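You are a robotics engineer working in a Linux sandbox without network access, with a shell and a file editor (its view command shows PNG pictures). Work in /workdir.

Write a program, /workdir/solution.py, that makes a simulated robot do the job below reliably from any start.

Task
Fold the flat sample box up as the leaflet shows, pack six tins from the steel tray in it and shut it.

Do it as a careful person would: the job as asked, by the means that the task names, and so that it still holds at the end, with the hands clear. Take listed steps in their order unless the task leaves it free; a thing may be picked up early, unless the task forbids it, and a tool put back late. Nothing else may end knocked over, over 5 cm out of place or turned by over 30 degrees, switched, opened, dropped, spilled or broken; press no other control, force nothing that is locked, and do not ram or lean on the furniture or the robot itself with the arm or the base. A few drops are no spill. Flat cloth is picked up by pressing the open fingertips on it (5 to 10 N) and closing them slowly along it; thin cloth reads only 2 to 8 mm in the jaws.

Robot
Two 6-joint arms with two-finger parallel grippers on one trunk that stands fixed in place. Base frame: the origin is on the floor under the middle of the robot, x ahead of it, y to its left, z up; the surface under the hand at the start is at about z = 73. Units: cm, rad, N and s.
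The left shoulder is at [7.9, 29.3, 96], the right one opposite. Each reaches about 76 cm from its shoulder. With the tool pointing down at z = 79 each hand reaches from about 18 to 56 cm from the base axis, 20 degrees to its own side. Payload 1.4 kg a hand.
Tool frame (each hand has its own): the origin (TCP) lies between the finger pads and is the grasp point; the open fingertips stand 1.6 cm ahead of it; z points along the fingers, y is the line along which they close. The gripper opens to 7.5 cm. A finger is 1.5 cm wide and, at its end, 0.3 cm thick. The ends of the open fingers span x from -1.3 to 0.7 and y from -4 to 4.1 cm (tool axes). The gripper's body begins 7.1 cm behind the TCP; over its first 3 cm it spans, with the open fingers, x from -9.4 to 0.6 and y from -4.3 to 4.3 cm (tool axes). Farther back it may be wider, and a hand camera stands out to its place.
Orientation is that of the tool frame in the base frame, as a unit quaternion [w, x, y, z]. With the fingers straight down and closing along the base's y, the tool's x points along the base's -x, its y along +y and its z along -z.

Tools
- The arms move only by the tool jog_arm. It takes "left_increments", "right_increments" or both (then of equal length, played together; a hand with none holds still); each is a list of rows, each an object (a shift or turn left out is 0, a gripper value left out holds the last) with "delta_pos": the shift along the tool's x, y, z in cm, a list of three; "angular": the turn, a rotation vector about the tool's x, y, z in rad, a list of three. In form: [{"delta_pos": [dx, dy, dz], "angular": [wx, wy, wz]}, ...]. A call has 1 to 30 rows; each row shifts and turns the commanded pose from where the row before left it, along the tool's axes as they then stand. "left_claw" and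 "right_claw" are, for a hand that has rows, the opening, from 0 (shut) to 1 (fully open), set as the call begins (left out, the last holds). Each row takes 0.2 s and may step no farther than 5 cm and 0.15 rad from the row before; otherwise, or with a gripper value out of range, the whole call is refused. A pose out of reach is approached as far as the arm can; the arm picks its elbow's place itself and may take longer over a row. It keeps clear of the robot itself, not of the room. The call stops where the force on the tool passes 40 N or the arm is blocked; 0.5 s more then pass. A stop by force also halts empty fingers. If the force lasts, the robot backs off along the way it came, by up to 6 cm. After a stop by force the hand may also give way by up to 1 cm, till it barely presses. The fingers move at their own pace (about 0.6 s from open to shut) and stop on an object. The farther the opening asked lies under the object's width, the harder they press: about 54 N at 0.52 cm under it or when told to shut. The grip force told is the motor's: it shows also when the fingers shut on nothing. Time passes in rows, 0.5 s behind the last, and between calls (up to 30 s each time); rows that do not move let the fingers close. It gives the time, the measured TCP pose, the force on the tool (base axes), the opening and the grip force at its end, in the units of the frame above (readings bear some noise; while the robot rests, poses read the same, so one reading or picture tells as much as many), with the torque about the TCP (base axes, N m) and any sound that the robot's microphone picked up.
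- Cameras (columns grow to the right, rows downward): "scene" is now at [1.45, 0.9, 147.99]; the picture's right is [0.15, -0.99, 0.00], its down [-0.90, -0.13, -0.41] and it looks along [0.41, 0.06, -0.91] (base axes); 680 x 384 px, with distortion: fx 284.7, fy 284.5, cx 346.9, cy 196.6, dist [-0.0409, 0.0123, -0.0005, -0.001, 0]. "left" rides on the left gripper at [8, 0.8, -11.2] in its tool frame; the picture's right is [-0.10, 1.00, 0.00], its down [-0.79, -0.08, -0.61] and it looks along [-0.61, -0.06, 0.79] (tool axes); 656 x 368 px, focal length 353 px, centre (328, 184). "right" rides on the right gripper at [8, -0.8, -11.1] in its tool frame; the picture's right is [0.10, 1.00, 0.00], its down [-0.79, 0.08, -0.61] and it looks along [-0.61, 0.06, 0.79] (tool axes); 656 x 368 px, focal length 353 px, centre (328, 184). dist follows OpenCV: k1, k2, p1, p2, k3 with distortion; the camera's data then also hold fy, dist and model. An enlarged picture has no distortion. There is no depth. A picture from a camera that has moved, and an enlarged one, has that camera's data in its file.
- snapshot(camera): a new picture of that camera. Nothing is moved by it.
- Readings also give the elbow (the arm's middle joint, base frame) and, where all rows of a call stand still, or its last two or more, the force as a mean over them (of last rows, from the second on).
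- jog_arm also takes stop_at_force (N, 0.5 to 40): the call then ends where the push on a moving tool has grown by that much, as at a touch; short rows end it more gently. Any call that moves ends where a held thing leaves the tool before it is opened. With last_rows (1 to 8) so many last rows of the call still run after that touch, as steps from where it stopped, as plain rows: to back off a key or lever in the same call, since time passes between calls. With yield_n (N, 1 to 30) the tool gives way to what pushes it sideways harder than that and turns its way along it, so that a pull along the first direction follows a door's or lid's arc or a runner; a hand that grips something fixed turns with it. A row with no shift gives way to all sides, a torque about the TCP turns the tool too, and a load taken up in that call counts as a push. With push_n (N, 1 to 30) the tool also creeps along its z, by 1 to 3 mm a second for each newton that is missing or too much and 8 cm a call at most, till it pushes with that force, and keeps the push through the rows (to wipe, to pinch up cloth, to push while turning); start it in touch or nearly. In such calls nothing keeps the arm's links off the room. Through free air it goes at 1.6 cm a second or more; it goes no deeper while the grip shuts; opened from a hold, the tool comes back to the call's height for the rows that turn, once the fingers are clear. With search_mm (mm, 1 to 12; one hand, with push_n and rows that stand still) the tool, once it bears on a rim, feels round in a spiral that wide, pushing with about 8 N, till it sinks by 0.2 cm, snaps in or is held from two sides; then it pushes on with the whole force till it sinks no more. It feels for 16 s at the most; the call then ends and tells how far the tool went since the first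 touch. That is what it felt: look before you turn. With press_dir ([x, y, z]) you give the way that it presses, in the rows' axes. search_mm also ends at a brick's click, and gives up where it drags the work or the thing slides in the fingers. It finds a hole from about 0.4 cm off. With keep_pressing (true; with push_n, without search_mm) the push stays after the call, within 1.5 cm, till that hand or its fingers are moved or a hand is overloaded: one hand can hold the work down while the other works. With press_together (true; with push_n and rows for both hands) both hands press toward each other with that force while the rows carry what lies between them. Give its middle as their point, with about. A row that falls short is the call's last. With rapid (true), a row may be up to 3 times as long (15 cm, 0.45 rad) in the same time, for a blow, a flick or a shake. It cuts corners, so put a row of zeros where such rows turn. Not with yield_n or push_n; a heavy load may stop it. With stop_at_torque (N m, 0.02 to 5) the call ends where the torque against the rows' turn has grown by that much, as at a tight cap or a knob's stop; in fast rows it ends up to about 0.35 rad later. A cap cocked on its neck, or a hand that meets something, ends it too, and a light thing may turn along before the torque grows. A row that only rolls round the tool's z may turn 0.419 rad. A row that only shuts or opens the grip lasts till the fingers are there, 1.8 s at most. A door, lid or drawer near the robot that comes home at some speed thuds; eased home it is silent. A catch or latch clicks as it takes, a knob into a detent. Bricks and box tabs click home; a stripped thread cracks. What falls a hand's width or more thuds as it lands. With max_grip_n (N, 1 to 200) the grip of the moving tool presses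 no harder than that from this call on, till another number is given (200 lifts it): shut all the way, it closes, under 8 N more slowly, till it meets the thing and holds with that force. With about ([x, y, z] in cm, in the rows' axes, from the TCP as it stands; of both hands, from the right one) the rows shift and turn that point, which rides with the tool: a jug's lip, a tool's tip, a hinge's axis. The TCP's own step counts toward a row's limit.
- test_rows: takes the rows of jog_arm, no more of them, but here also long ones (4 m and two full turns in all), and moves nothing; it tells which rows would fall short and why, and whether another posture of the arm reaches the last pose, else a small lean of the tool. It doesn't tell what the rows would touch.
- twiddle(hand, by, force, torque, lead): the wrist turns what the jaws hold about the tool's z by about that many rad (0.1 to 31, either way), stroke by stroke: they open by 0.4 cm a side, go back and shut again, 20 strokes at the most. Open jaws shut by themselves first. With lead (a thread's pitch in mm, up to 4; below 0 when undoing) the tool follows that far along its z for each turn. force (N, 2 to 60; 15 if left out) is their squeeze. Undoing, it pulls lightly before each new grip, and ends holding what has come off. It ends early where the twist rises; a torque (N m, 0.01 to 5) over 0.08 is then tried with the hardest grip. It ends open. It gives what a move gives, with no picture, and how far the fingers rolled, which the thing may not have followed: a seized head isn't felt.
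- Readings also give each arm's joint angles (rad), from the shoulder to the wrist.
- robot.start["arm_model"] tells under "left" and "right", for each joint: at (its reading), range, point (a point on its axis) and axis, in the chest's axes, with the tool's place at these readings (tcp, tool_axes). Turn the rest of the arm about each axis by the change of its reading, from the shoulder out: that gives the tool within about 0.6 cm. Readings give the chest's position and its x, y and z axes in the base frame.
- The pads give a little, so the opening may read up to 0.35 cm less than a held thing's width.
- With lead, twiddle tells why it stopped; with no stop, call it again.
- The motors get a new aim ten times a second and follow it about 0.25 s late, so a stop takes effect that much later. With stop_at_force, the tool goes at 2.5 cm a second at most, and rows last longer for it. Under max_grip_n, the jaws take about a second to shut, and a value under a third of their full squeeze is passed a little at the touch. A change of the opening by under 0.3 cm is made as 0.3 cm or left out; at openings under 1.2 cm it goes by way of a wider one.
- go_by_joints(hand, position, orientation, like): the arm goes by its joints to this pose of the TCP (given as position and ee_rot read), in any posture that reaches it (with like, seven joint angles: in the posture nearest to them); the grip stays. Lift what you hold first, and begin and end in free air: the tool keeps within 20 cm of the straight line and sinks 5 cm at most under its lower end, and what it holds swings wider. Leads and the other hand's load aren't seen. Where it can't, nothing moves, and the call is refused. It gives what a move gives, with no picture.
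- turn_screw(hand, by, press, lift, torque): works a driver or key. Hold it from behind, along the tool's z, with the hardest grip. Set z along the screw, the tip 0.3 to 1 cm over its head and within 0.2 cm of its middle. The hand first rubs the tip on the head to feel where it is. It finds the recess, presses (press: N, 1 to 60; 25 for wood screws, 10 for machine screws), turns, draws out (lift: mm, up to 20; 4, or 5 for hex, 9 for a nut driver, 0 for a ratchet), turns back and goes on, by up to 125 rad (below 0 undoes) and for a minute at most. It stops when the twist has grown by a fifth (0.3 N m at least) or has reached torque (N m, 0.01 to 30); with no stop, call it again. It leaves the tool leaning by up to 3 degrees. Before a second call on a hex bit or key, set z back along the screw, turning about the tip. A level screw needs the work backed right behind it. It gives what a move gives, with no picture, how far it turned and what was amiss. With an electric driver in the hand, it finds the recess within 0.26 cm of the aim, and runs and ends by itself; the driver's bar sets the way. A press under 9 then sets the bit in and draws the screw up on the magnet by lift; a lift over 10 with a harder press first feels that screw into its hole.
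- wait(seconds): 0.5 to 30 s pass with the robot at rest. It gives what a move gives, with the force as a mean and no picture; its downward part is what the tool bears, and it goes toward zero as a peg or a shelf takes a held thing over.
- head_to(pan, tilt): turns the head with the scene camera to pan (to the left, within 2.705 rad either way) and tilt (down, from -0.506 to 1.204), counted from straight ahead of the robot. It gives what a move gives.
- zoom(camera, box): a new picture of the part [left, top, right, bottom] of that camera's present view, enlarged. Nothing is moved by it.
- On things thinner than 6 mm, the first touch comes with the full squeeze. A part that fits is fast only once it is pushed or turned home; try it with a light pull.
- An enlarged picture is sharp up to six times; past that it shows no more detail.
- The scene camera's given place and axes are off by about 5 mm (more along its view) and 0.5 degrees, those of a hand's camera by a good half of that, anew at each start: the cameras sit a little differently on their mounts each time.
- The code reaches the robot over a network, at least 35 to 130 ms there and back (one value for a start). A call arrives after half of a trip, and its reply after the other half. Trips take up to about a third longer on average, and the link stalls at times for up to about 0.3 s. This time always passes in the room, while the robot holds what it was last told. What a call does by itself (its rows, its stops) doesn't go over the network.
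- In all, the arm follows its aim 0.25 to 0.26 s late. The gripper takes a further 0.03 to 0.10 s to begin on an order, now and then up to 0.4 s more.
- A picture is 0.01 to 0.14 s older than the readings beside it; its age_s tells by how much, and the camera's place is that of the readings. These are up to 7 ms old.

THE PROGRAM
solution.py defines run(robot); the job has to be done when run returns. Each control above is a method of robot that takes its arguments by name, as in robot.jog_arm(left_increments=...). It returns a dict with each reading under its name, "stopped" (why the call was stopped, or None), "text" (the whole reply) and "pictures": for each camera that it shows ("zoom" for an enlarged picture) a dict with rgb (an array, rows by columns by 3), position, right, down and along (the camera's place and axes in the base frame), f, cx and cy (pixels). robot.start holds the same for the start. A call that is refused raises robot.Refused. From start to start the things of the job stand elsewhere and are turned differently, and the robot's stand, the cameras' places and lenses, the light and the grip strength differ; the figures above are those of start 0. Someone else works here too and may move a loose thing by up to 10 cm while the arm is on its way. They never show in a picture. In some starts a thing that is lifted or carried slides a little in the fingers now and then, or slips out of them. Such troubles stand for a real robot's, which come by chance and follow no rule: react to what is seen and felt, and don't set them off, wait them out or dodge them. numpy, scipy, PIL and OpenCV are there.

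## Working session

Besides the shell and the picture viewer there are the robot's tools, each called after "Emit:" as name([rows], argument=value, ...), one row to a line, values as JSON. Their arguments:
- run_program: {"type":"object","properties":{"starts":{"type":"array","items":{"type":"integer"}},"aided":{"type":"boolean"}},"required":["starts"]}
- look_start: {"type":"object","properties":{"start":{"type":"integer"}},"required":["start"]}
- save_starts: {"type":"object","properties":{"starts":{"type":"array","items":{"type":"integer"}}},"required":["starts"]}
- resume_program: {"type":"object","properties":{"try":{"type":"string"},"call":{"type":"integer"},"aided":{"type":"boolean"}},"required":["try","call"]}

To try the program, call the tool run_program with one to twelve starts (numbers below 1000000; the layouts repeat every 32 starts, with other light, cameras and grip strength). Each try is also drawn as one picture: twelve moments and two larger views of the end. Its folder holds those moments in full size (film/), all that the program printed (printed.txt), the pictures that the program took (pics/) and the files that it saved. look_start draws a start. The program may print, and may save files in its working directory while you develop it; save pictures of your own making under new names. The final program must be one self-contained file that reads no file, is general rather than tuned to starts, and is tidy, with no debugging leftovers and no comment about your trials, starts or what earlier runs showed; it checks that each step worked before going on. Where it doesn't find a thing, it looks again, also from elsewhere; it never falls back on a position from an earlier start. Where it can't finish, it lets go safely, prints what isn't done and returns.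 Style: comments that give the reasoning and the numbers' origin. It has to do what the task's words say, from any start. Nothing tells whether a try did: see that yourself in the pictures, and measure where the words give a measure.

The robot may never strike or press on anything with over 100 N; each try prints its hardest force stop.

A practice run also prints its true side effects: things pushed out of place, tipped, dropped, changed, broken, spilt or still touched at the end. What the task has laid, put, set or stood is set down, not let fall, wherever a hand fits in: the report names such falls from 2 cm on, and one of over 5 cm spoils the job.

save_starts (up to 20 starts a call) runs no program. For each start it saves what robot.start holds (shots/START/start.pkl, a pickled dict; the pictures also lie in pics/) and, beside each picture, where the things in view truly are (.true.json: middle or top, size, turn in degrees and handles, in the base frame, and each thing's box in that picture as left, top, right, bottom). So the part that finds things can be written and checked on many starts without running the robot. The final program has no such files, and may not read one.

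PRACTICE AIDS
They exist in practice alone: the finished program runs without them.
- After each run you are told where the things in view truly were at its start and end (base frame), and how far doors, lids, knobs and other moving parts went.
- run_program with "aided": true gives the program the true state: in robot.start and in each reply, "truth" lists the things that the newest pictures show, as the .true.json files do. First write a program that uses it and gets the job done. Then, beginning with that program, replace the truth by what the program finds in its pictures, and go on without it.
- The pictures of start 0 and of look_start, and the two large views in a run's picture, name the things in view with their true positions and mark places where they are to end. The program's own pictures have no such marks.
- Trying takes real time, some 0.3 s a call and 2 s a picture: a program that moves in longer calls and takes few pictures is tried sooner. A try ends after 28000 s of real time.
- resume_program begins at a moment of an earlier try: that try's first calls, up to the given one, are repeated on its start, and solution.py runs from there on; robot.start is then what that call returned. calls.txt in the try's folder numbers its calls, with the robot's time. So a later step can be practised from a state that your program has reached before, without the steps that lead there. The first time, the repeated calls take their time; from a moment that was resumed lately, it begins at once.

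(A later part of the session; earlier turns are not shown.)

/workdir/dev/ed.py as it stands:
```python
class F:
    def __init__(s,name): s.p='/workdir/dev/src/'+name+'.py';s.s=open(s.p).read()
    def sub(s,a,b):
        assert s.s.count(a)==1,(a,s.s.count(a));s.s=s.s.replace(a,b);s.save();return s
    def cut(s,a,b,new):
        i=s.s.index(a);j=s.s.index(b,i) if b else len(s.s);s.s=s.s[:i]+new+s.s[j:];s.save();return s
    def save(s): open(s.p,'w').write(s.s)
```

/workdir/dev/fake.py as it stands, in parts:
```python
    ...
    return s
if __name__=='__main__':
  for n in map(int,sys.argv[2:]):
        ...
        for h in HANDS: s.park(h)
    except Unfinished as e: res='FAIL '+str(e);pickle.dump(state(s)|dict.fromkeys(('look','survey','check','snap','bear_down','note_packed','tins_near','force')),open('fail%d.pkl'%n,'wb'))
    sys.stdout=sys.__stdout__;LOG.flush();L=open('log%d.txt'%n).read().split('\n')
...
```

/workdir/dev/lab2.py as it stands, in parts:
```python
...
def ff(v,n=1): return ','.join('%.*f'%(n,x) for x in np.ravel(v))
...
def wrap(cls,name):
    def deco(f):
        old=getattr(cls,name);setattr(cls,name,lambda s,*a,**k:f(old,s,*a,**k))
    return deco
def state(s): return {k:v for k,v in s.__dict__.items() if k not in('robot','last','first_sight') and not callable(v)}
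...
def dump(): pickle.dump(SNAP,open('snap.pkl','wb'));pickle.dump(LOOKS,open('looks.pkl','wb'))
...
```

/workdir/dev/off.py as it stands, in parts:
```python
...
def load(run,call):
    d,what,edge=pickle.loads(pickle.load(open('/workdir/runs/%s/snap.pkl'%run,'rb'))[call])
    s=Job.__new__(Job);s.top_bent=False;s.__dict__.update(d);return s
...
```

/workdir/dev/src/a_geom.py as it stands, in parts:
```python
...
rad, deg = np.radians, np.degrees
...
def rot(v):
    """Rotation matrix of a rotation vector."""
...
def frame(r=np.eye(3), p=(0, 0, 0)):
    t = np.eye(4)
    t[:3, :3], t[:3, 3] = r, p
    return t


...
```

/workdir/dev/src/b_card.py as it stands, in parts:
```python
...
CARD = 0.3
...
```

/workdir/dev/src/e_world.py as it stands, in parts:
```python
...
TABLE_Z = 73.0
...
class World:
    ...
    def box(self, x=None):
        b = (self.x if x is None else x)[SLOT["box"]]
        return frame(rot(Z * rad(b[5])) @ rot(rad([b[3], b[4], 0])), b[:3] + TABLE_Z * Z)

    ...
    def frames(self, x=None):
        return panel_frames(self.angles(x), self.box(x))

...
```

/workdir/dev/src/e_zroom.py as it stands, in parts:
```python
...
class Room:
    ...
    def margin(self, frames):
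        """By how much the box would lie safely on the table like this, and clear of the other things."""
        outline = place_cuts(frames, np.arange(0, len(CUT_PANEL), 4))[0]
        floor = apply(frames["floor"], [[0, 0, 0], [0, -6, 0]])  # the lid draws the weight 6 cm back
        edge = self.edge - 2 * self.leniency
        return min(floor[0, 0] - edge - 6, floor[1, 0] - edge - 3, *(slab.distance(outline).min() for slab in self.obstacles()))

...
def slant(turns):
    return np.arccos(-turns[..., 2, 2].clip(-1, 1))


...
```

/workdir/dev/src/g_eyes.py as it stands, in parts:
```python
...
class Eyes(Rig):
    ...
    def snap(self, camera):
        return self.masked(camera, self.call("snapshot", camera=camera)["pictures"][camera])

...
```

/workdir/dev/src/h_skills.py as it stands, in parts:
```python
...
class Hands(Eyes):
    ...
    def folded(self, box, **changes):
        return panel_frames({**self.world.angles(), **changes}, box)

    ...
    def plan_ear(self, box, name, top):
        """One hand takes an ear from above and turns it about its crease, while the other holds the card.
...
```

```bash
cd /workdir; grep -E "STEP|PLAN|TROUBLE|While" /tmp/fka/log4.txt | tail -8 | cut -c1-200; grep -E "STEP|PLAN|TROUBLE|While" /tmp/fkb/log16.txt | tail -12 | cut -c1-200; grep -E "STEP" /tmp/fka/log27.txt | cut -c1-100 | tr '\n' ';'; cat dev/why.py | head -30
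```

```text
452 PLAN set right 5.5,2.6,1.4 z 0.39,0.26,-0.88 y -0.56,0.83,0.00
458 PLAN take left 50.9,25.0,74.5 z 0.00,0.00,-1.00 y 0.64,0.77,0.00
469 PLAN take right 41.9,-3.0,74.1 z 0.00,0.00,-1.00 y -0.98,-0.17,0.00
475 PLAN set right 0.0,2.6,1.4 z 0.00,0.00,-1.00 y 0.28,0.96,0.00
481 PLAN take left 43.3,24.5,74.5 z 0.00,0.00,-1.00 y 0.64,0.77,0.00
492 PLAN take right 41.9,-3.0,74.1 z 0.00,0.00,-1.00 y 0.17,0.98,0.00
498 PLAN set right -5.5,2.6,1.4 z 0.00,0.00,-1.00 y 0.28,0.96,0.00
505 STEP shutting the lid t=593 real=547
192 TROUBLE the hands can't reach the box for this ['double_front', 'bend_front', 'arrange']
While doubling the front wall: the hands can't reach the box for this.
192 STEP doubling the front wall t=210 real=477
192 TROUBLE the hands can't reach the box for this ['double_front', 'bend_front', 'arrange']
While doubling the front wall: the hands can't reach the box for this.
192 STEP doubling the front wall t=210 real=500
192 TROUBLE the hands can't reach the box for this ['double_front', 'bend_front', 'arrange']
While doubling the front wall: the hands can't reach the box for this.
192 STEP doubling the front wall t=210 real=522
192 TROUBLE the hands can't reach the box for this ['double_front', 'bend_front', 'arrange']
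While doubling the front wall: the hands can't reach the box for this.
192 STEP doubling the front wall t=210 real=543
0 STEP finding the box t=0 real=0;1 STEP raising the near side t=3 real=0;16 STEP raising the near side t=18 real=1;24 STEP raising the near side t=24 real=1;33 STEP raising the near side t=31 real=1;48 STEP raising the far side t=41 real=1;63 STEP raising the far side t=57 real=2;71 STEP raising the far side t=64 real=2;80 STEP raising the far side t=70 real=2;95 STEP folding the far back ear in t=81 real=2;107 STEP folding the near back ear in t=100 real=3;120 STEP folding the far front ear in t=119 real=5;140 STEP folding the near front ear in t=154 real=50;153 STEP doubling the front wall t=176 real=51;163 STEP doubling the front wall t=186 real=51;171 STEP doubling the front wall t=191 real=51;183 STEP doubling the front wall t=203 real=52;200 STEP doubling the front wall t=226 real=53;218 STEP doubling the front wall t=241 real=55;226 STEP folding the far wing in t=250 real=56;234 STEP folding the far wing in t=259 real=56;242 STEP folding the far wing in t=266 real=56;255 STEP folding the near wing in t=275 real=56;264 STEP folding the near wing in t=286 real=56;273 STEP folding the near wing in t=299 real=57;286 STEP folding the flap in t=308 real=57;294 STEP folding the flap in t=318 real=57;302 STEP pressing the far back ear home t=323 real=57;321 STEP pressing the near back ear home t=354 real=59;334 STEP packing the tins t=372 real=60;483 STEP shutting the lid t=564 real=67;499 STEP shutting the lid t=597 real=67;def why(s,top=3):
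    """patch choose to explain"""
    old=s.choose
    def choose(hand,poses,stages,cost,batch=250):
        r=old(hand,poses,stages,cost,batch)
        if r is None:
            q,room=arm_angles(hand,poses);k=room.min(1).argmax()
            ok=np.flatnonzero(room.min(1)>0.05)
            print(hand,'n',len(poses),'reachable',len(ok),'best room',np.round(room[k],2),'q',np.round(q[k,room[k].argmin()],2))
            if len(ok):
                ok=ok[:300];sp=np.array([s.room.spare(hand,poses[ok][:,[j]],[st]) for j,st in enumerate(stages)]).T
                for i in np.argsort(-sp.min(1))[:top]: print('   ',ok[i],np.round(sp[i],1))
        else: print(hand,'ok',r)
        return r
    s.choose=choose
def worst(s,hand,pose,stage):
    q=arm_angles(hand,pose)[0];b=arm_balls(hand,pose,q,stage.opening);out=[]
    for name,p in NET.items():
        g=np.where(ON_FINGER&(name in stage.touched),9,p.distance(apply(inverse(stage.frames[name]),b)))-RADII-KEEP;out.append((round(g.min(),2),name,int(g.argmin())))
    for name,sl in list(s.room.things.items())+[('table',s.room.table),('plate',ROBOT_BODY[0])]:
        g=sl.distance(b)-RADII-KEEP
        if name=='plate': g=np.where(ON_HAND,g,99)
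        out.append((round(g.min(),2),name,int(g.argmin())))
    return [(float(a),n,(np.round(HAND_BALLS[k,[0,2,5]],1).tolist() if k<len(HAND_BALLS) else 'link')) for a,n,k in sorted(out)[:2]]
def why2(s,n=3):
    old=s.choose
    def choose(hand,poses,stages,cost,batch=250):
        r=old(hand,poses,stages,cost,batch)
        if stages[0].other is None:
            q,room=arm_angles(hand,poses);ok=np.flatnonzero(room.min(1)>0.05);print(hand,'reachable',len(ok),'min cost all',cost.min().round(2),'result',r)
```

```bash
cd /workdir; cat > dev/t.py <<'E'
exec(open('/workdir/dev/ed.py').read())
f=F('../fake')
f.sub("if __name__=='__main__':","""class Stuck(BaseException): pass
import signal
def alarm(*a): raise Stuck('slow')
signal.signal(signal.SIGALRM,alarm)
@wrap(Hands,'arrange')
def _(old,s,planner):
    signal.alarm(int(os.environ.get('SLOW',45)))
    try: return old(s,planner)
    except Trouble as e:
        if "can't reach" in str(e): raise Stuck('unreachable')
        raise
    finally: signal.alarm(0)
if __name__=='__main__':""")
f.sub("    except Unfinished as e: res='FAIL '+str(e);pickle.dump(state(s)|dict.fromkeys(('look','survey','check','snap','bear_down','note_packed','tins_near','force')),open('fail%d.pkl'%n,'wb'))",
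"    except (Unfinished,Stuck) as e: res='FAIL %s %s'%(e,st[0]);os.makedirs('/workdir/runs/fk%d'%n,exist_ok=True);pickle.dump({0:pickle.dumps((state(s),0,0))},open('/workdir/runs/fk%d/snap.pkl'%n,'wb'))")
E
python3 dev/t.py; (timeout 500 python3 dev/fake.py a 4 7 20 31 26 28 13 19 & timeout 500 python3 dev/fake.py b 16 11 21 24 0 30 1 2 ; wait)
```

```text
4 e 35 51,-14,8 FAIL slow folding the far front ear in 127 calls 51s ['dr45.5,-19.5,8.0', 'sr44.0,-21.0,-1.0', 'sr44.0,-21.0,6.0'] []
16 e 20 37,-9,-8 FAIL slow folding the far front ear in 122 calls 51s ['dr36.5,-21.0,-8.0', 'sr36.5,-21.0,-1.0'] []
7 e 35 49,-17,31 FAIL slow folding the far front ear in 120 calls 52s ['dr44.0,-21.0,31.0', 'sr44.0,-21.0,6.0'] []
20 e 35 54,-14,-29 OK 534 calls 23s ['dr42.5,-21.0,-29.0', 'sr42.5,-21.0,6.0', 'sr42.5,-21.0,13.0', 'sr42.5,-21.0,6.0'] []
11 e 20 33,-8,13 OK 548 calls 99s ['dr36.5,-22.5,13.0', 'sr36.5,-21.0,6.0', 'sr38.0,-25.5,-8.0', 'sr38.0,-24.0,13.0', 'sr41.0,-21.0,-1.0', 'sr39.5,-22.5,6.0', 'sr41.0,-22.5,-1.0', 'sr39.5,-21.0,-1.0', 'sr41.0,-21.0,6.0'] []
31 e 35 49,-10,-27 OK 514 calls 25s ['dr44.0,-21.0,-27.0', 'sr44.0,-21.0,6.0', 'sr44.0,-22.5,13.0', 'sr44.0,-21.0,6.0'] []
26 e 30 49,-25,-4 OK 487 calls 27s ['dr41.0,-24.0,-4.0', 'sr39.5,-21.0,6.0'] []
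21 e 20 35,-17,-22 FAIL slow folding the far front ear in 114 calls 51s ['sr36.5,-21.0,-1.0'] []
28 e 30 52,-25,6 FAIL packing the tins packing the tins 376 calls 37s ['dr41.0,-25.5,6.0', 'sr41.0,-24.0,-1.0', 'sr41.0,-21.0,13.0'] ['While packing the tins: no hand reaches both a tin and its spot.']
24 e 20 40,-14,13 OK 502 calls 30s ['dr39.5,-21.0,13.0', 'sr41.0,-21.0,6.0', 'sr41.0,-21.0,-1.0', 'sr41.0,-21.0,6.0', 'sr41.0,-22.5,6.0', 'sr39.5,-21.0,6.0'] []
13 e 30 47,-27,35 OK 459 calls 26s ['dr41.0,-22.5,35.0', 'sr41.0,-22.5,-1.0', 'sr41.0,-21.0,6.0'] []
19 e 30 44,-16,-27 OK 501 calls 26s ['dr41.0,-21.0,-27.0', 'sr41.0,-21.0,6.0', 'sr41.0,-22.5,6.0'] []
0 e 20 35,-18,17 OK 491 calls 49s ['dr36.5,-31.5,17.0', 'sr38.0,-21.0,6.0', 'sr38.0,-21.0,-1.0', 'sr38.0,-21.0,6.0', 'sr39.5,-21.0,-1.0', 'sr41.0,-21.0,6.0'] []
30 e 25 44,-30,9 OK 463 calls 49s ['dr41.0,-27.0,9.0', 'sr41.0,-25.5,6.0', 'sr41.0,-21.0,6.0', 'sr41.0,-21.0,13.0', 'sr41.0,-21.0,6.0'] []
1 e 25 46,-3,-15 OK 508 calls 26s ['dr41.0,-21.0,-15.0', 'sr41.0,-21.0,6.0', 'sr41.0,-22.5,6.0'] []
2 e 25 46,-8,-16 OK 522 calls 27s ['dr41.0,-21.0,-16.0', 'sr41.0,-21.0,6.0', 'sr41.0,-22.5,6.0'] []
```

```bash
cd /workdir; cat > dev/t.py <<'E'
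exec(open('/workdir/dev/off.py').read())
for n in (4,7,16,21):
    s=load('fk%d'%n,0);s.room.leniency=0;print(n,ff(s.world.box()[:2,3]),{h:ff(deg(o)) for h,o in s.room.offsets.items()},ff(s.room.astray['left']-s.room.astray['right']),s.room.edge,s.room.standing[0].outline[0])
    cnt=[0];old=s.with_holder
    def wh(box,p,*a): cnt[0]+=any(p);return old(box,p,*a)
    s.with_holder=wh
    for x in ((42.5,44) if n<10 else (36.5,38)):
        for yaw in (-15,-8,-1,6,13):
            row='';t=time.time()
            for y in np.arange(-31.5,-14,3):
                b=frame(rot(Z*rad(yaw)),[x,y,TABLE_Z]);m=s.room.margin(s.folded(b));cnt[0]=0
                p=s.plan_ear(b,'far front ear',143)
                row+=' %5.1f %s'%(m,'%d'%round(deg(np.arccos(p[0].stages[3].frames['far'][2,2]))) if p else ' h' if cnt[0] else ' .')
            print(x,'%3d'%yaw,row,round(time.time()-t))
E
python3 dev/t.py 2>&1 | cut -c1-230
```

```text
4 44.0,-21.0 {'left': '-0.2,0.7,1.7,-6.6,-0.0,-3.2', 'right': '0.3,0.6,1.3,-1.9,-2.2,6.5'} 2.1,-3.3,0.4 35.91458415835855 [ 70.  -41.6]
42.5 -15    0.6  .   0.6  .   0.6  .   0.6  .   0.6  .   0.6  . 0
42.5  -8    0.6  h   0.6  h   0.6  .   0.6  .   0.6  .   0.6  . 3
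42.5  -1    0.6  h   0.6  h   0.6  h   0.6  .   0.6  .   0.6  . 5
42.5   6    0.6  h   0.6  h   0.6  h   0.6  h   0.6  .   0.6  . 10
42.5  13    0.6  h   0.6  h   0.6  h   0.6  h   0.6  h   0.6  . 12
44 -15    2.1  .   2.1  .   2.1  .   2.1  .   2.1  .   1.6  . 0
44  -8    2.1 86   2.1  .   2.1  .   2.1  .   2.1  .   2.1  . 1
44  -1    2.1  h   2.1  h   2.1  .   2.1  .   2.1  .   2.1  . 1
44   6    2.1  h   2.1  h   2.1  h   2.1  .   2.1  .   2.1  . 5
44  13    2.1  h   2.1  h   2.1  h   2.1  h   2.1  .   2.1  . 8
7 44.0,-21.0 {'left': '0.4,-1.3,0.1,-4.0,-1.5,-1.9', 'right': '0.6,-0.6,1.1,-5.0,-0.0,3.4'} 2.7,-0.0,0.9 35.437643199907 [ 74.35 -45.4 ]
42.5 -15    1.1  .   1.1  .   1.1  .   1.1  .   1.1  .   1.1  . 0
42.5  -8    1.1 84   1.1 84   1.1  .   1.1  .   1.1  .   1.1  . 1
42.5  -1    1.1  h   1.1  h   1.1  h   1.1  .   1.1  .   1.1  . 5
42.5   6    1.1  h   1.1  h   1.1  h   1.1  h   1.1  .   1.1  . 9
42.5  13    1.1  h   1.1  h   1.1  h   1.1  h   1.1  h   1.0  . 12
44 -15    2.6  .   2.6  .   2.6  .   2.6  .   2.6  .   1.0  . 0
44  -8    2.6 86   2.6  .   2.6  .   2.6  .   2.6  .   1.6  . 1
44  -1    2.6  h   2.6  h   2.6  .   2.6  .   2.6  .   1.6  . 2
44   6    2.6  h   2.6  h   2.6  h   2.6  .   2.6  .   1.4  . 4
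44  13    2.6  h   2.6  h   2.6  h   2.6  h   2.6  .   0.8  . 9
16 36.5,-21.0 {'left': '0.8,0.0,2.0,1.0,-0.6,-0.9', 'right': '0.2,-1.9,0.8,-0.5,0.9,3.1'} -0.7,-1.5,0.8 20.350375258319048 [ 55.  -36.8]
36.5 -15    4.6  .   4.6  .   4.6  .   4.6  .   4.6  .   4.6  . 0
36.5  -8    5.9  .   5.9  .   5.9  .   5.9  .   5.9  .   5.9  . 0
36.5  -1    7.3  .   7.3  .   7.1  .   5.8  .   5.5  .   5.5  . 1
36.5   6    7.5  h   6.9  h   5.0  h   3.5  h   3.1  h   2.8  h 36
36.5  13    6.4  h   4.8  h   2.8  h   1.4  h   0.7  h   0.2  h 59
38 -15    3.1  .   3.1  .   3.1  .   3.1  .   3.1  .   3.1  . 0
38  -8    4.4  .   4.4  .   4.4  .   4.4  .   4.4  .   4.4  . 0
38  -1    5.8  .   5.8  .   5.8  .   4.6  .   4.0  .   4.0  . 0
38   6    6.0  .   6.0  .   3.9  .   2.3  .   1.7  .   1.4  . 1
38  13    5.1  h   4.1  h   1.9  h   0.2  h  -0.3  h  -0.3  h 29
21 36.5,-21.0 {'left': '1.8,-2.8,2.7,-3.1,-1.2,-3.6', 'right': '0.7,-0.4,-0.7,-6.5,2.3,3.9'} -3.3,-1.7,1.3 20.671676383226206 [ 55.  -44.9]
36.5 -15    4.6  .   4.6  .   4.6  .   4.6  .   4.6  .   4.2  . 0
36.5  -8    5.9  .   5.9  .   5.9  .   5.9  .   5.9  .   4.7  . 0
36.5  -1    6.1  .   5.5  .   5.5  .   5.5  .   5.5  .   4.0  . 0
36.5   6    3.8 84   3.2 84   2.9 84   2.7 84   2.7  h   2.7  h 23
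36.5  13    1.7  h   0.9  h   0.5  h  -0.0  h  -0.0  h  -0.0  h 59
38 -15    3.1  .   3.1  .   3.1  .   3.1  .   3.1  .   3.1  . 0
38  -8    4.4  .   4.4  .   4.4  .   4.4  .   4.4  .   4.4  . 0
38  -1    4.9  .   4.0  .   4.0  .   4.0  .   4.0  .   3.8  . 0
38   6    3.0  .   1.8  .   1.5  .   1.2  .   1.2  .   1.2  . 0
38  13    0.5 86  -0.3 86  -0.3 86  -0.3 86  -0.3 86  -0.3 86 26
```

```bash
cd /workdir; cat > dev/t.py <<'E'
exec(open('/workdir/dev/off.py').read())
import sys
L0=leanings
V=sys.argv[1]
if 'T' in V:
    def leanings(t,b=12,r=12): return L0((0,15,30,42,52),12,8) if t==(0,15,30,42) else L0(t,b,r)
if 'R' in V:
    def leanings(t,b=12,r=12): return L0((0,15,30,42,50),16,16) if t==(0,15,30,42) else L0(t,b,r)
if 'P' in V:
    P0=points_on
    def points_on(*p): return np.vstack([P0('front','inner'),[[u,16.6,CARD] for u in np.arange(-7.5,8,1.25)]])
for n in (4,7,16):
    s=load('fk%d'%n,0);s.room.leniency=0;print(V,n)
    cnt=[0];old=s.with_holder
    def wh(box,p,*a): cnt[0]+=any(p);return old(box,p,*a)
    s.with_holder=wh
    for x in ((42.5,44) if n<10 else (36.5,)):
        for yaw in (-1,6,13,20):
            row='';t=time.time()
            for y in np.arange(-28.5,-17,3):
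                b=frame(rot(Z*rad(yaw)),[x,y,TABLE_Z]);m=s.room.margin(s.folded(b));cnt[0]=0
                p=s.plan_ear(b,'far front ear',143)
                row+=' %5.1f %s'%(m,'%d'%round(deg(np.arccos(p[0].stages[3].frames['far'][2,2]))) if p else ' h' if cnt[0] else ' .')+('/%2.0f'%deg(slant(p[1][:3,:3])) if p else '   ')
            print(x,'%3d'%yaw,row,round(time.time()-t))
E
(python3 dev/t.py TP > /tmp/o1 & python3 dev/t.py RP >/tmp/o2; wait); paste /tmp/o1 /tmp/o2
```

```text
Still running in the background as job /tmp/bash_jobs.1000/a92b6b99b5ca (pid 18398).
```

```bash
cat /tmp/bash_jobs.1000/a92b6b99b5ca/rc 2>/dev/null; ps aux | grep -c "dev/" ; ps aux | grep python | head; echo; tail -30 /tmp/o1; echo; tail -30 /tmp/o2; cd /workdir; wc -l dev/src/*.py
```

```text
8
agent    18432  0.0  0.0   4320  2672 ?        S    20:49   0:00 grep python

TP 4
42.5  -1    0.6 84/52   0.6 84/52   0.6  .      0.6  .    3
42.5   6    0.6  h      0.6  h      0.6  h      0.6  .    14
42.5  13    0.6  h      0.6  h      0.6  h      0.6  h    16
42.5  20    0.6  h      0.6  h      0.6  h      0.6  h    19
44  -1    2.1 86/52   2.1  .      2.1  .      2.1  .    1
44   6    2.1 84/52   2.1 86/52   2.1  .      2.1  .    4
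44  13    2.1  h      2.1  h      2.1  h      2.1  .    11
44  20    2.1  h      2.1  h      2.1  h      2.1  h    16
TP 7
42.5  -1    1.1 84/52   1.1 84/52   1.1  .      1.1  .    3
42.5   6    1.1 84/52   1.1 84/52   1.1  h      1.1  .    9
42.5  13    1.1  h      1.1  h      1.1  h      1.1  h    15
42.5  20    1.1  h      1.1  h      1.1  h      1.1  h    20
44  -1    2.6 86/42   2.6  .      2.6  .      2.6  .    1
44   6    2.6 86/52   2.6 86/52   2.6  .      2.6  .    6
44  13    2.6 84/52   2.6 84/52   2.6  h      2.6  .    9
44  20    2.6  h      2.6  h      2.6  h      2.6  h    16
TP 16
36.5  -1    7.3  .      7.1  .      5.8  .      5.5  .    0
36.5   6    6.9 84/42   5.0 84/42   3.5 84/42   3.1  h    26
36.5  13    4.8  h      2.8  h      1.4  h      0.7  h    66
36.5  20    2.6  h      0.5  h     -0.3  h     -0.3  h    73

    63 dev/src/a_geom.py
   117 dev/src/b_card.py
   144 dev/src/c_view.py
   107 dev/src/d_arm.py
   240 dev/src/e_world.py
   117 dev/src/e_yfind.py
   180 dev/src/e_zroom.py
   262 dev/src/f_rig.py
   213 dev/src/g_eyes.py
   709 dev/src/h_skills.py
   195 dev/src/i_tins.py
   224 dev/src/j_job.py
  2571 total
```

```bash
cd /workdir; cat dev/src/e_zroom.py; cat dev/t.py | head -80
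```

```text
# ---------------------------------------------------------------- keeping clear
def finger_section(z):
    """A finger's slanted edge (x) and its thickness at this z."""
    zs, slanted, _, thick = np.array(FINGER[::-1]).T
    return np.interp(z, zs, slanted), np.interp(z, zs, thick)


def build_balls():
    """Balls that cover the hand: x, y, z, radius, room to keep, and which jaw carries them (or 0)."""
    balls = []
    for z in (1.45, 0.9, 0.3, -0.4, -1.2, -2.1, -3.1, -4.3, -5.6):
        slanted, thick = finger_section(z)
        radius = thick / 2
        for x in np.linspace(slanted + radius, 0.7 - radius, 2 + int((0.7 - slanted) / max(1.0, thick))):
            balls += [(x, side * radius, z, radius, 0.25 + 0.05 * (1.6 - z), side) for side in (1, -1)]
    balls += [(x, y, -8.3, 1.9, 0.8, 0) for x in (-7.6, -5.3, -3.1, -0.9) for y in (-3, 0, 3)]
    balls += [(-4.4, 0, -12.5, 3.4, 1.2, 0), (-4.4, 0, -16.6, 4.3, 1.5, 0), (8.1, 0, -12.4, 3.5, 1.2, 0),
              (1, 0, -13.5, 1.7, 1.2, 0), (4, 0, -13.5, 1.7, 1.2, 0)]
    return np.array(balls)


HAND_BALLS = build_balls()
LINK_RADII = np.array([6, 6, 6, 6.5, 5.5, 5, 5, 5, 5])
RADII = np.r_[HAND_BALLS[:, 3], LINK_RADII]
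KEEP = np.r_[HAND_BALLS[:, 4], np.full(len(LINK_RADII), 1.5)]
ON_FINGER = np.r_[HAND_BALLS[:, 5] != 0, np.zeros(len(LINK_RADII), bool)]
AT_TIP = np.r_[HAND_BALLS[:, 2] > 0, np.zeros(len(LINK_RADII), bool)]
ON_HAND = np.arange(len(RADII)) < len(HAND_BALLS)
# The robot stops its arms well short of each other and of its body; test_rows tells by how much.
APART = RADII + np.r_[np.where(HAND_BALLS[:-5, 5] != 0, 1.25, 1.5), 1.25, 3.5, 1, 1, 1, np.full(len(LINK_RADII), 2.1)]
BULKY = (RADII > 0.7) | (np.r_[HAND_BALLS[:, 2], LINK_RADII * 0] > 1)
PLATE_FRONT, PLATE_TOP = 16.5, 91  # of the plate that carries the arms
BODY_MARGIN = 1.7  # beyond the room that the hand keeps from all else
ROBOT_BODY = [Slab([(-20, -52), (PLATE_FRONT, -52), (PLATE_FRONT, 52), (-20, 52)], 82.5, PLATE_TOP),
              Slab([(-8, -8), (8, -8), (8, 8), (-8, 8)], 0, 160)]  # the trunk and the head's mast


def arm_balls(hand, poses, q, opening):
    """The centres of the balls that cover hand and arm, for any number of poses."""
    local = HAND_BALLS[:, :3] + np.outer(HAND_BALLS[:, 5], Y) * opening / 2
    on_hand = np.einsum("...ij,nj->...ni", poses[..., :3, :3], local) + poses[..., None, :3, 3]
    out = np.stack([np.cos(q[..., 0]), SIGN[hand] * np.sin(q[..., 0]), 0 * q[..., 0]], -1)
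    shoulder = arm_base(hand) + SHOULDER_OUT * out + SHOULDER_Z * Z
    lean, slope = q[..., 1:2], q[..., 1:2] + q[..., 2:3] - FOREARM_BEND
    elbow = shoulder + UPPER_ARM * (np.sin(lean) * out + np.cos(lean) * Z)
    wrist = elbow + FOREARM * (np.sin(slope) * out + np.cos(slope) * Z)
    links = [shoulder + t * (elbow - shoulder) for t in (0.25, 0.5, 0.75, 1)] + [elbow + t * (wrist - elbow) for t in np.linspace(0.2, 1, 5)]
    return np.concatenate([on_hand, np.stack(links, -2)], -2)


class Stage:
    """One moment of a move: the jaws' opening, the panels' places, what the fingers may touch, and the other arm's balls."""

    def __init__(self, opening, frames, touched=(), other=None):
        self.opening, self.frames, self.touched, self.other = opening, frames, touched, other


BEST_PLACE = (41, -21, 6)  # x, y and yaw at which the arms' kinematics allow every step


class Room:
    """The table's front edge and the things that stand about."""

    def __init__(self):
        self.put_edge(0)
        self.offsets = dict.fromkeys(HANDS, np.zeros(6))  # of the arms' joints
        self.astray = dict.fromkeys(HANDS, np.zeros(3))  # by how much the robot misplaces each hand over the box
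        self.leniency = 0.0  # how much of the room to keep from the card and the table's edge is waived
        self.tray, self.tray_parts, self.standing = None, [], []
        self.loose = []  # the middles of the tins that are yet to be packed
        self.packed = []  # and of those that are, in the box frame

    def put_edge(self, edge):
        self.edge, self.table = edge, Slab([(edge, -150), (200, -150), (200, 150), (edge, 150)], 0, TABLE_Z)

    def put_tray(self, pose):
        """The tray measures 24 by 16 cm, and its rim is 1.2 cm high."""
        def slab(x, y, height):
            return Slab(apply(pose, box_corners(x, y, (0,))[[0, 1, 3, 2]])[:, :2], TABLE_Z, TABLE_Z + height)

        self.tray, self.tray_parts = pose, [slab((-12, 12), (-8, 8), TRAY_FLOOR)]
        for s in (1, -1):
            self.tray_parts += [slab((11.6 * s, 12 * s), (-8, 8), 1.2), slab((-12, 12), (7.6 * s, 8 * s), 1.2)]

    def obstacles(self):
        return [*self.standing, *self.tray_parts, *map(Drum, self.loose)]

    def margin(self, frames):
        """By how much the box would lie safely on the table like this, and clear of the other things."""
        outline = place_cuts(frames, np.arange(0, len(CUT_PANEL), 4))[0]
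        floor = apply(frames["floor"], [[0, 0, 0], [0, -6, 0]])  # the lid draws the weight 6 cm back
        edge = self.edge - 2 * self.leniency
        return min(floor[0, 0] - edge - 6, floor[1, 0] - edge - 3, *(slab.distance(outline).min() for slab in self.obstacles()))

    def places(self, yaws):
        """Poses for the box on the table, beginning with those where both hands reach it best."""
        grid = np.array(list(product(np.arange(36.5, 51, 1.5), np.arange(-33, 0, 1.5), yaws)))
        away = np.linalg.norm((grid - BEST_PLACE) / [2, 2.5, 9], axis=1)
        return [frame(rot(Z * rad(yaw)), [x, y, TABLE_Z]) for x, y, yaw in grid[np.argsort(away)]]

    def reach(self, hand, poses):
        return arm_angles(hand, poses, self.offsets[hand])

    def clearance(self, hand, poses, q, stage):
        """The least room to spare round the arm at each of these poses, in cm."""
        balls = arm_balls(hand, poses, q, stage.opening)
        gaps = np.where(ON_FINGER & ("table" in stage.touched), 9, self.table.distance(balls))
        for slab in self.obstacles():
            gaps = np.minimum(gaps, slab.distance(balls))
        for middle in self.packed:
            gap = Drum(apply(stage.frames["floor"], middle)).distance(balls)
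            gaps = np.minimum(gaps, np.where(AT_TIP & ("tin" in stage.touched), 9, gap))
        for slab in ROBOT_BODY:
            gaps = np.minimum(gaps, np.where(ON_HAND, slab.distance(balls) - BODY_MARGIN, 99))
        for name, panel in NET.items():
            gap = panel.distance(apply(inverse(stage.frames[name]), balls)) + self.leniency
            gaps = np.minimum(gaps, np.where(ON_FINGER & (name in stage.touched), 9, gap))
        least = (gaps - RADII - KEEP).min(1)
        if stage.other is not None and len(poses):  # truly, the arms may be a little closer than the robot lets them seem
            theirs = stage.other.reshape(-1, len(RADII), 3)[:, BULKY]
            for shift, slack in ((0, 1.0), (self.astray[hand] - self.astray[OTHER[hand]], 0)):
                apart = cdist(balls[:, BULKY].reshape(-1, 3) + shift, theirs.reshape(-1, 3)) - np.tile(APART[BULKY], len(theirs))
                least = np.minimum(least, (apart.min(1).reshape(len(poses), -1) - APART[BULKY]).min(1) + slack)
        return least

    def spare(self, hand, poses, stages):
        """For each candidate's poses (one per stage): the least room to spare, in cm.

        A twentieth of a radian to a joint's limit counts as a centimetre.
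        """
        q, room = self.reach(hand, poses)
        steady = np.abs(np.diff(q, axis=1)).max((1, 2), initial=0) < 2.5
        spare = np.where(steady, 20 * room.min(1) - 1, -9.0)
        for k, stage in enumerate(stages):
            live = np.flatnonzero(spare > 0)
            spare[live] = np.minimum(spare[live], self.clearance(hand, poses[live, k], q[live, k], stage))
        return spare


def leanings(tilts, bearings=12, rolls=12):
    """Tool orientations: each tilt from straight down, toward every bearing, at every roll."""
    down = np.diag([-1.0, 1, -1])
    return np.array([rot(rad(tilt) * np.array([np.cos(b), np.sin(b), 0])) @ rot(Z * roll) @ down
                     for tilt in tilts for b in np.linspace(0, 2 * np.pi, bearings if tilt else 1, endpoint=False)
                     for roll in np.linspace(0, 2 * np.pi, rolls, endpoint=False)])


def slant(turns):
    return np.arccos(-turns[..., 2, 2].clip(-1, 1))


def frames_of(turns, places):
    poses = np.zeros(np.broadcast_shapes(turns.shape[:-2], np.shape(places)[:-1]) + (4, 4))
    poses[..., :3, :3], poses[..., :3, 3], poses[..., 3, 3] = turns, places, 1
    return poses


def finger_edges(opening, sides=(1, -1)):
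    """Points along the four long edges of the fingers, in the tool frame."""
    z = np.arange(1.6, -6.2, -0.25)
    slanted, thick = finger_section(z)
    return np.vstack([np.column_stack([x, side * (opening / 2 + y), z])
                      for side in sides for x in (slanted, 0 * z + 0.7) for y in (0 * z, thick)])


def touching(turns, place, name, point, face, opening=0.0, sides=(1, -1)):
    """Tool poses with the fingertips at a point of a panel, drawn back till they just touch it.

    Place is the panel's frame, and face is 1 for its upper face and -1 for its underside.
    Also gives how far up the finger the touch may come, if angles are off by 5 degrees.
    """
    tip = np.array([0, np.mean(sides) * (opening / 2 + 0.14), TIP])
    local = finger_edges(opening, sides) - tip
    edges = local @ np.swapaxes(place[:3, :3].T @ turns, 1, 2) + [*point, 0]
    depths = np.where(NET[name].outside(edges) < 0, -face * edges[..., 2], -9)
    up = -local[(depths - 0.09 * local[:, 2]).argmax(1), 2]
    seat = np.array([*point, CARD * (face > 0)]) + np.outer(face * np.maximum(depths.max(1), 0), Z)
    return frames_of(turns, apply(place, seat) - turns @ tip), up
exec(open('/workdir/dev/off.py').read())
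import sys
L0=leanings
V=sys.argv[1]
if 'T' in V:
    def leanings(t,b=12,r=12): return L0((0,15,30,42,52),12,8) if t==(0,15,30,42) else L0(t,b,r)
if 'R' in V:
    def leanings(t,b=12,r=12): return L0((0,15,30,42,50),16,16) if t==(0,15,30,42) else L0(t,b,r)
if 'P' in V:
    P0=points_on
    def points_on(*p): return np.vstack([P0('front','inner'),[[u,16.6,CARD] for u in np.arange(-7.5,8,1.25)]])
for n in (4,7,16):
    s=load('fk%d'%n,0);s.room.leniency=0;print(V,n)
    cnt=[0];old=s.with_holder
    def wh(box,p,*a): cnt[0]+=any(p);return old(box,p,*a)
    s.with_holder=wh
    for x in ((42.5,44) if n<10 else (36.5,)):
        for yaw in (-1,6,13,20):
            row='';t=time.time()
            for y in np.arange(-28.5,-17,3):
                b=frame(rot(Z*rad(yaw)),[x,y,TABLE_Z]);m=s.room.margin(s.folded(b));cnt[0]=0
                p=s.plan_ear(b,'far front ear',143)
                row+=' %5.1f %s'%(m,'%d'%round(deg(np.arccos(p[0].stages[3].frames['far'][2,2]))) if p else ' h' if cnt[0] else ' .')+('/%2.0f'%deg(slant(p[1][:3,:3])) if p else '   ')
            print(x,'%3d'%yaw,row,round(time.time()-t))
```

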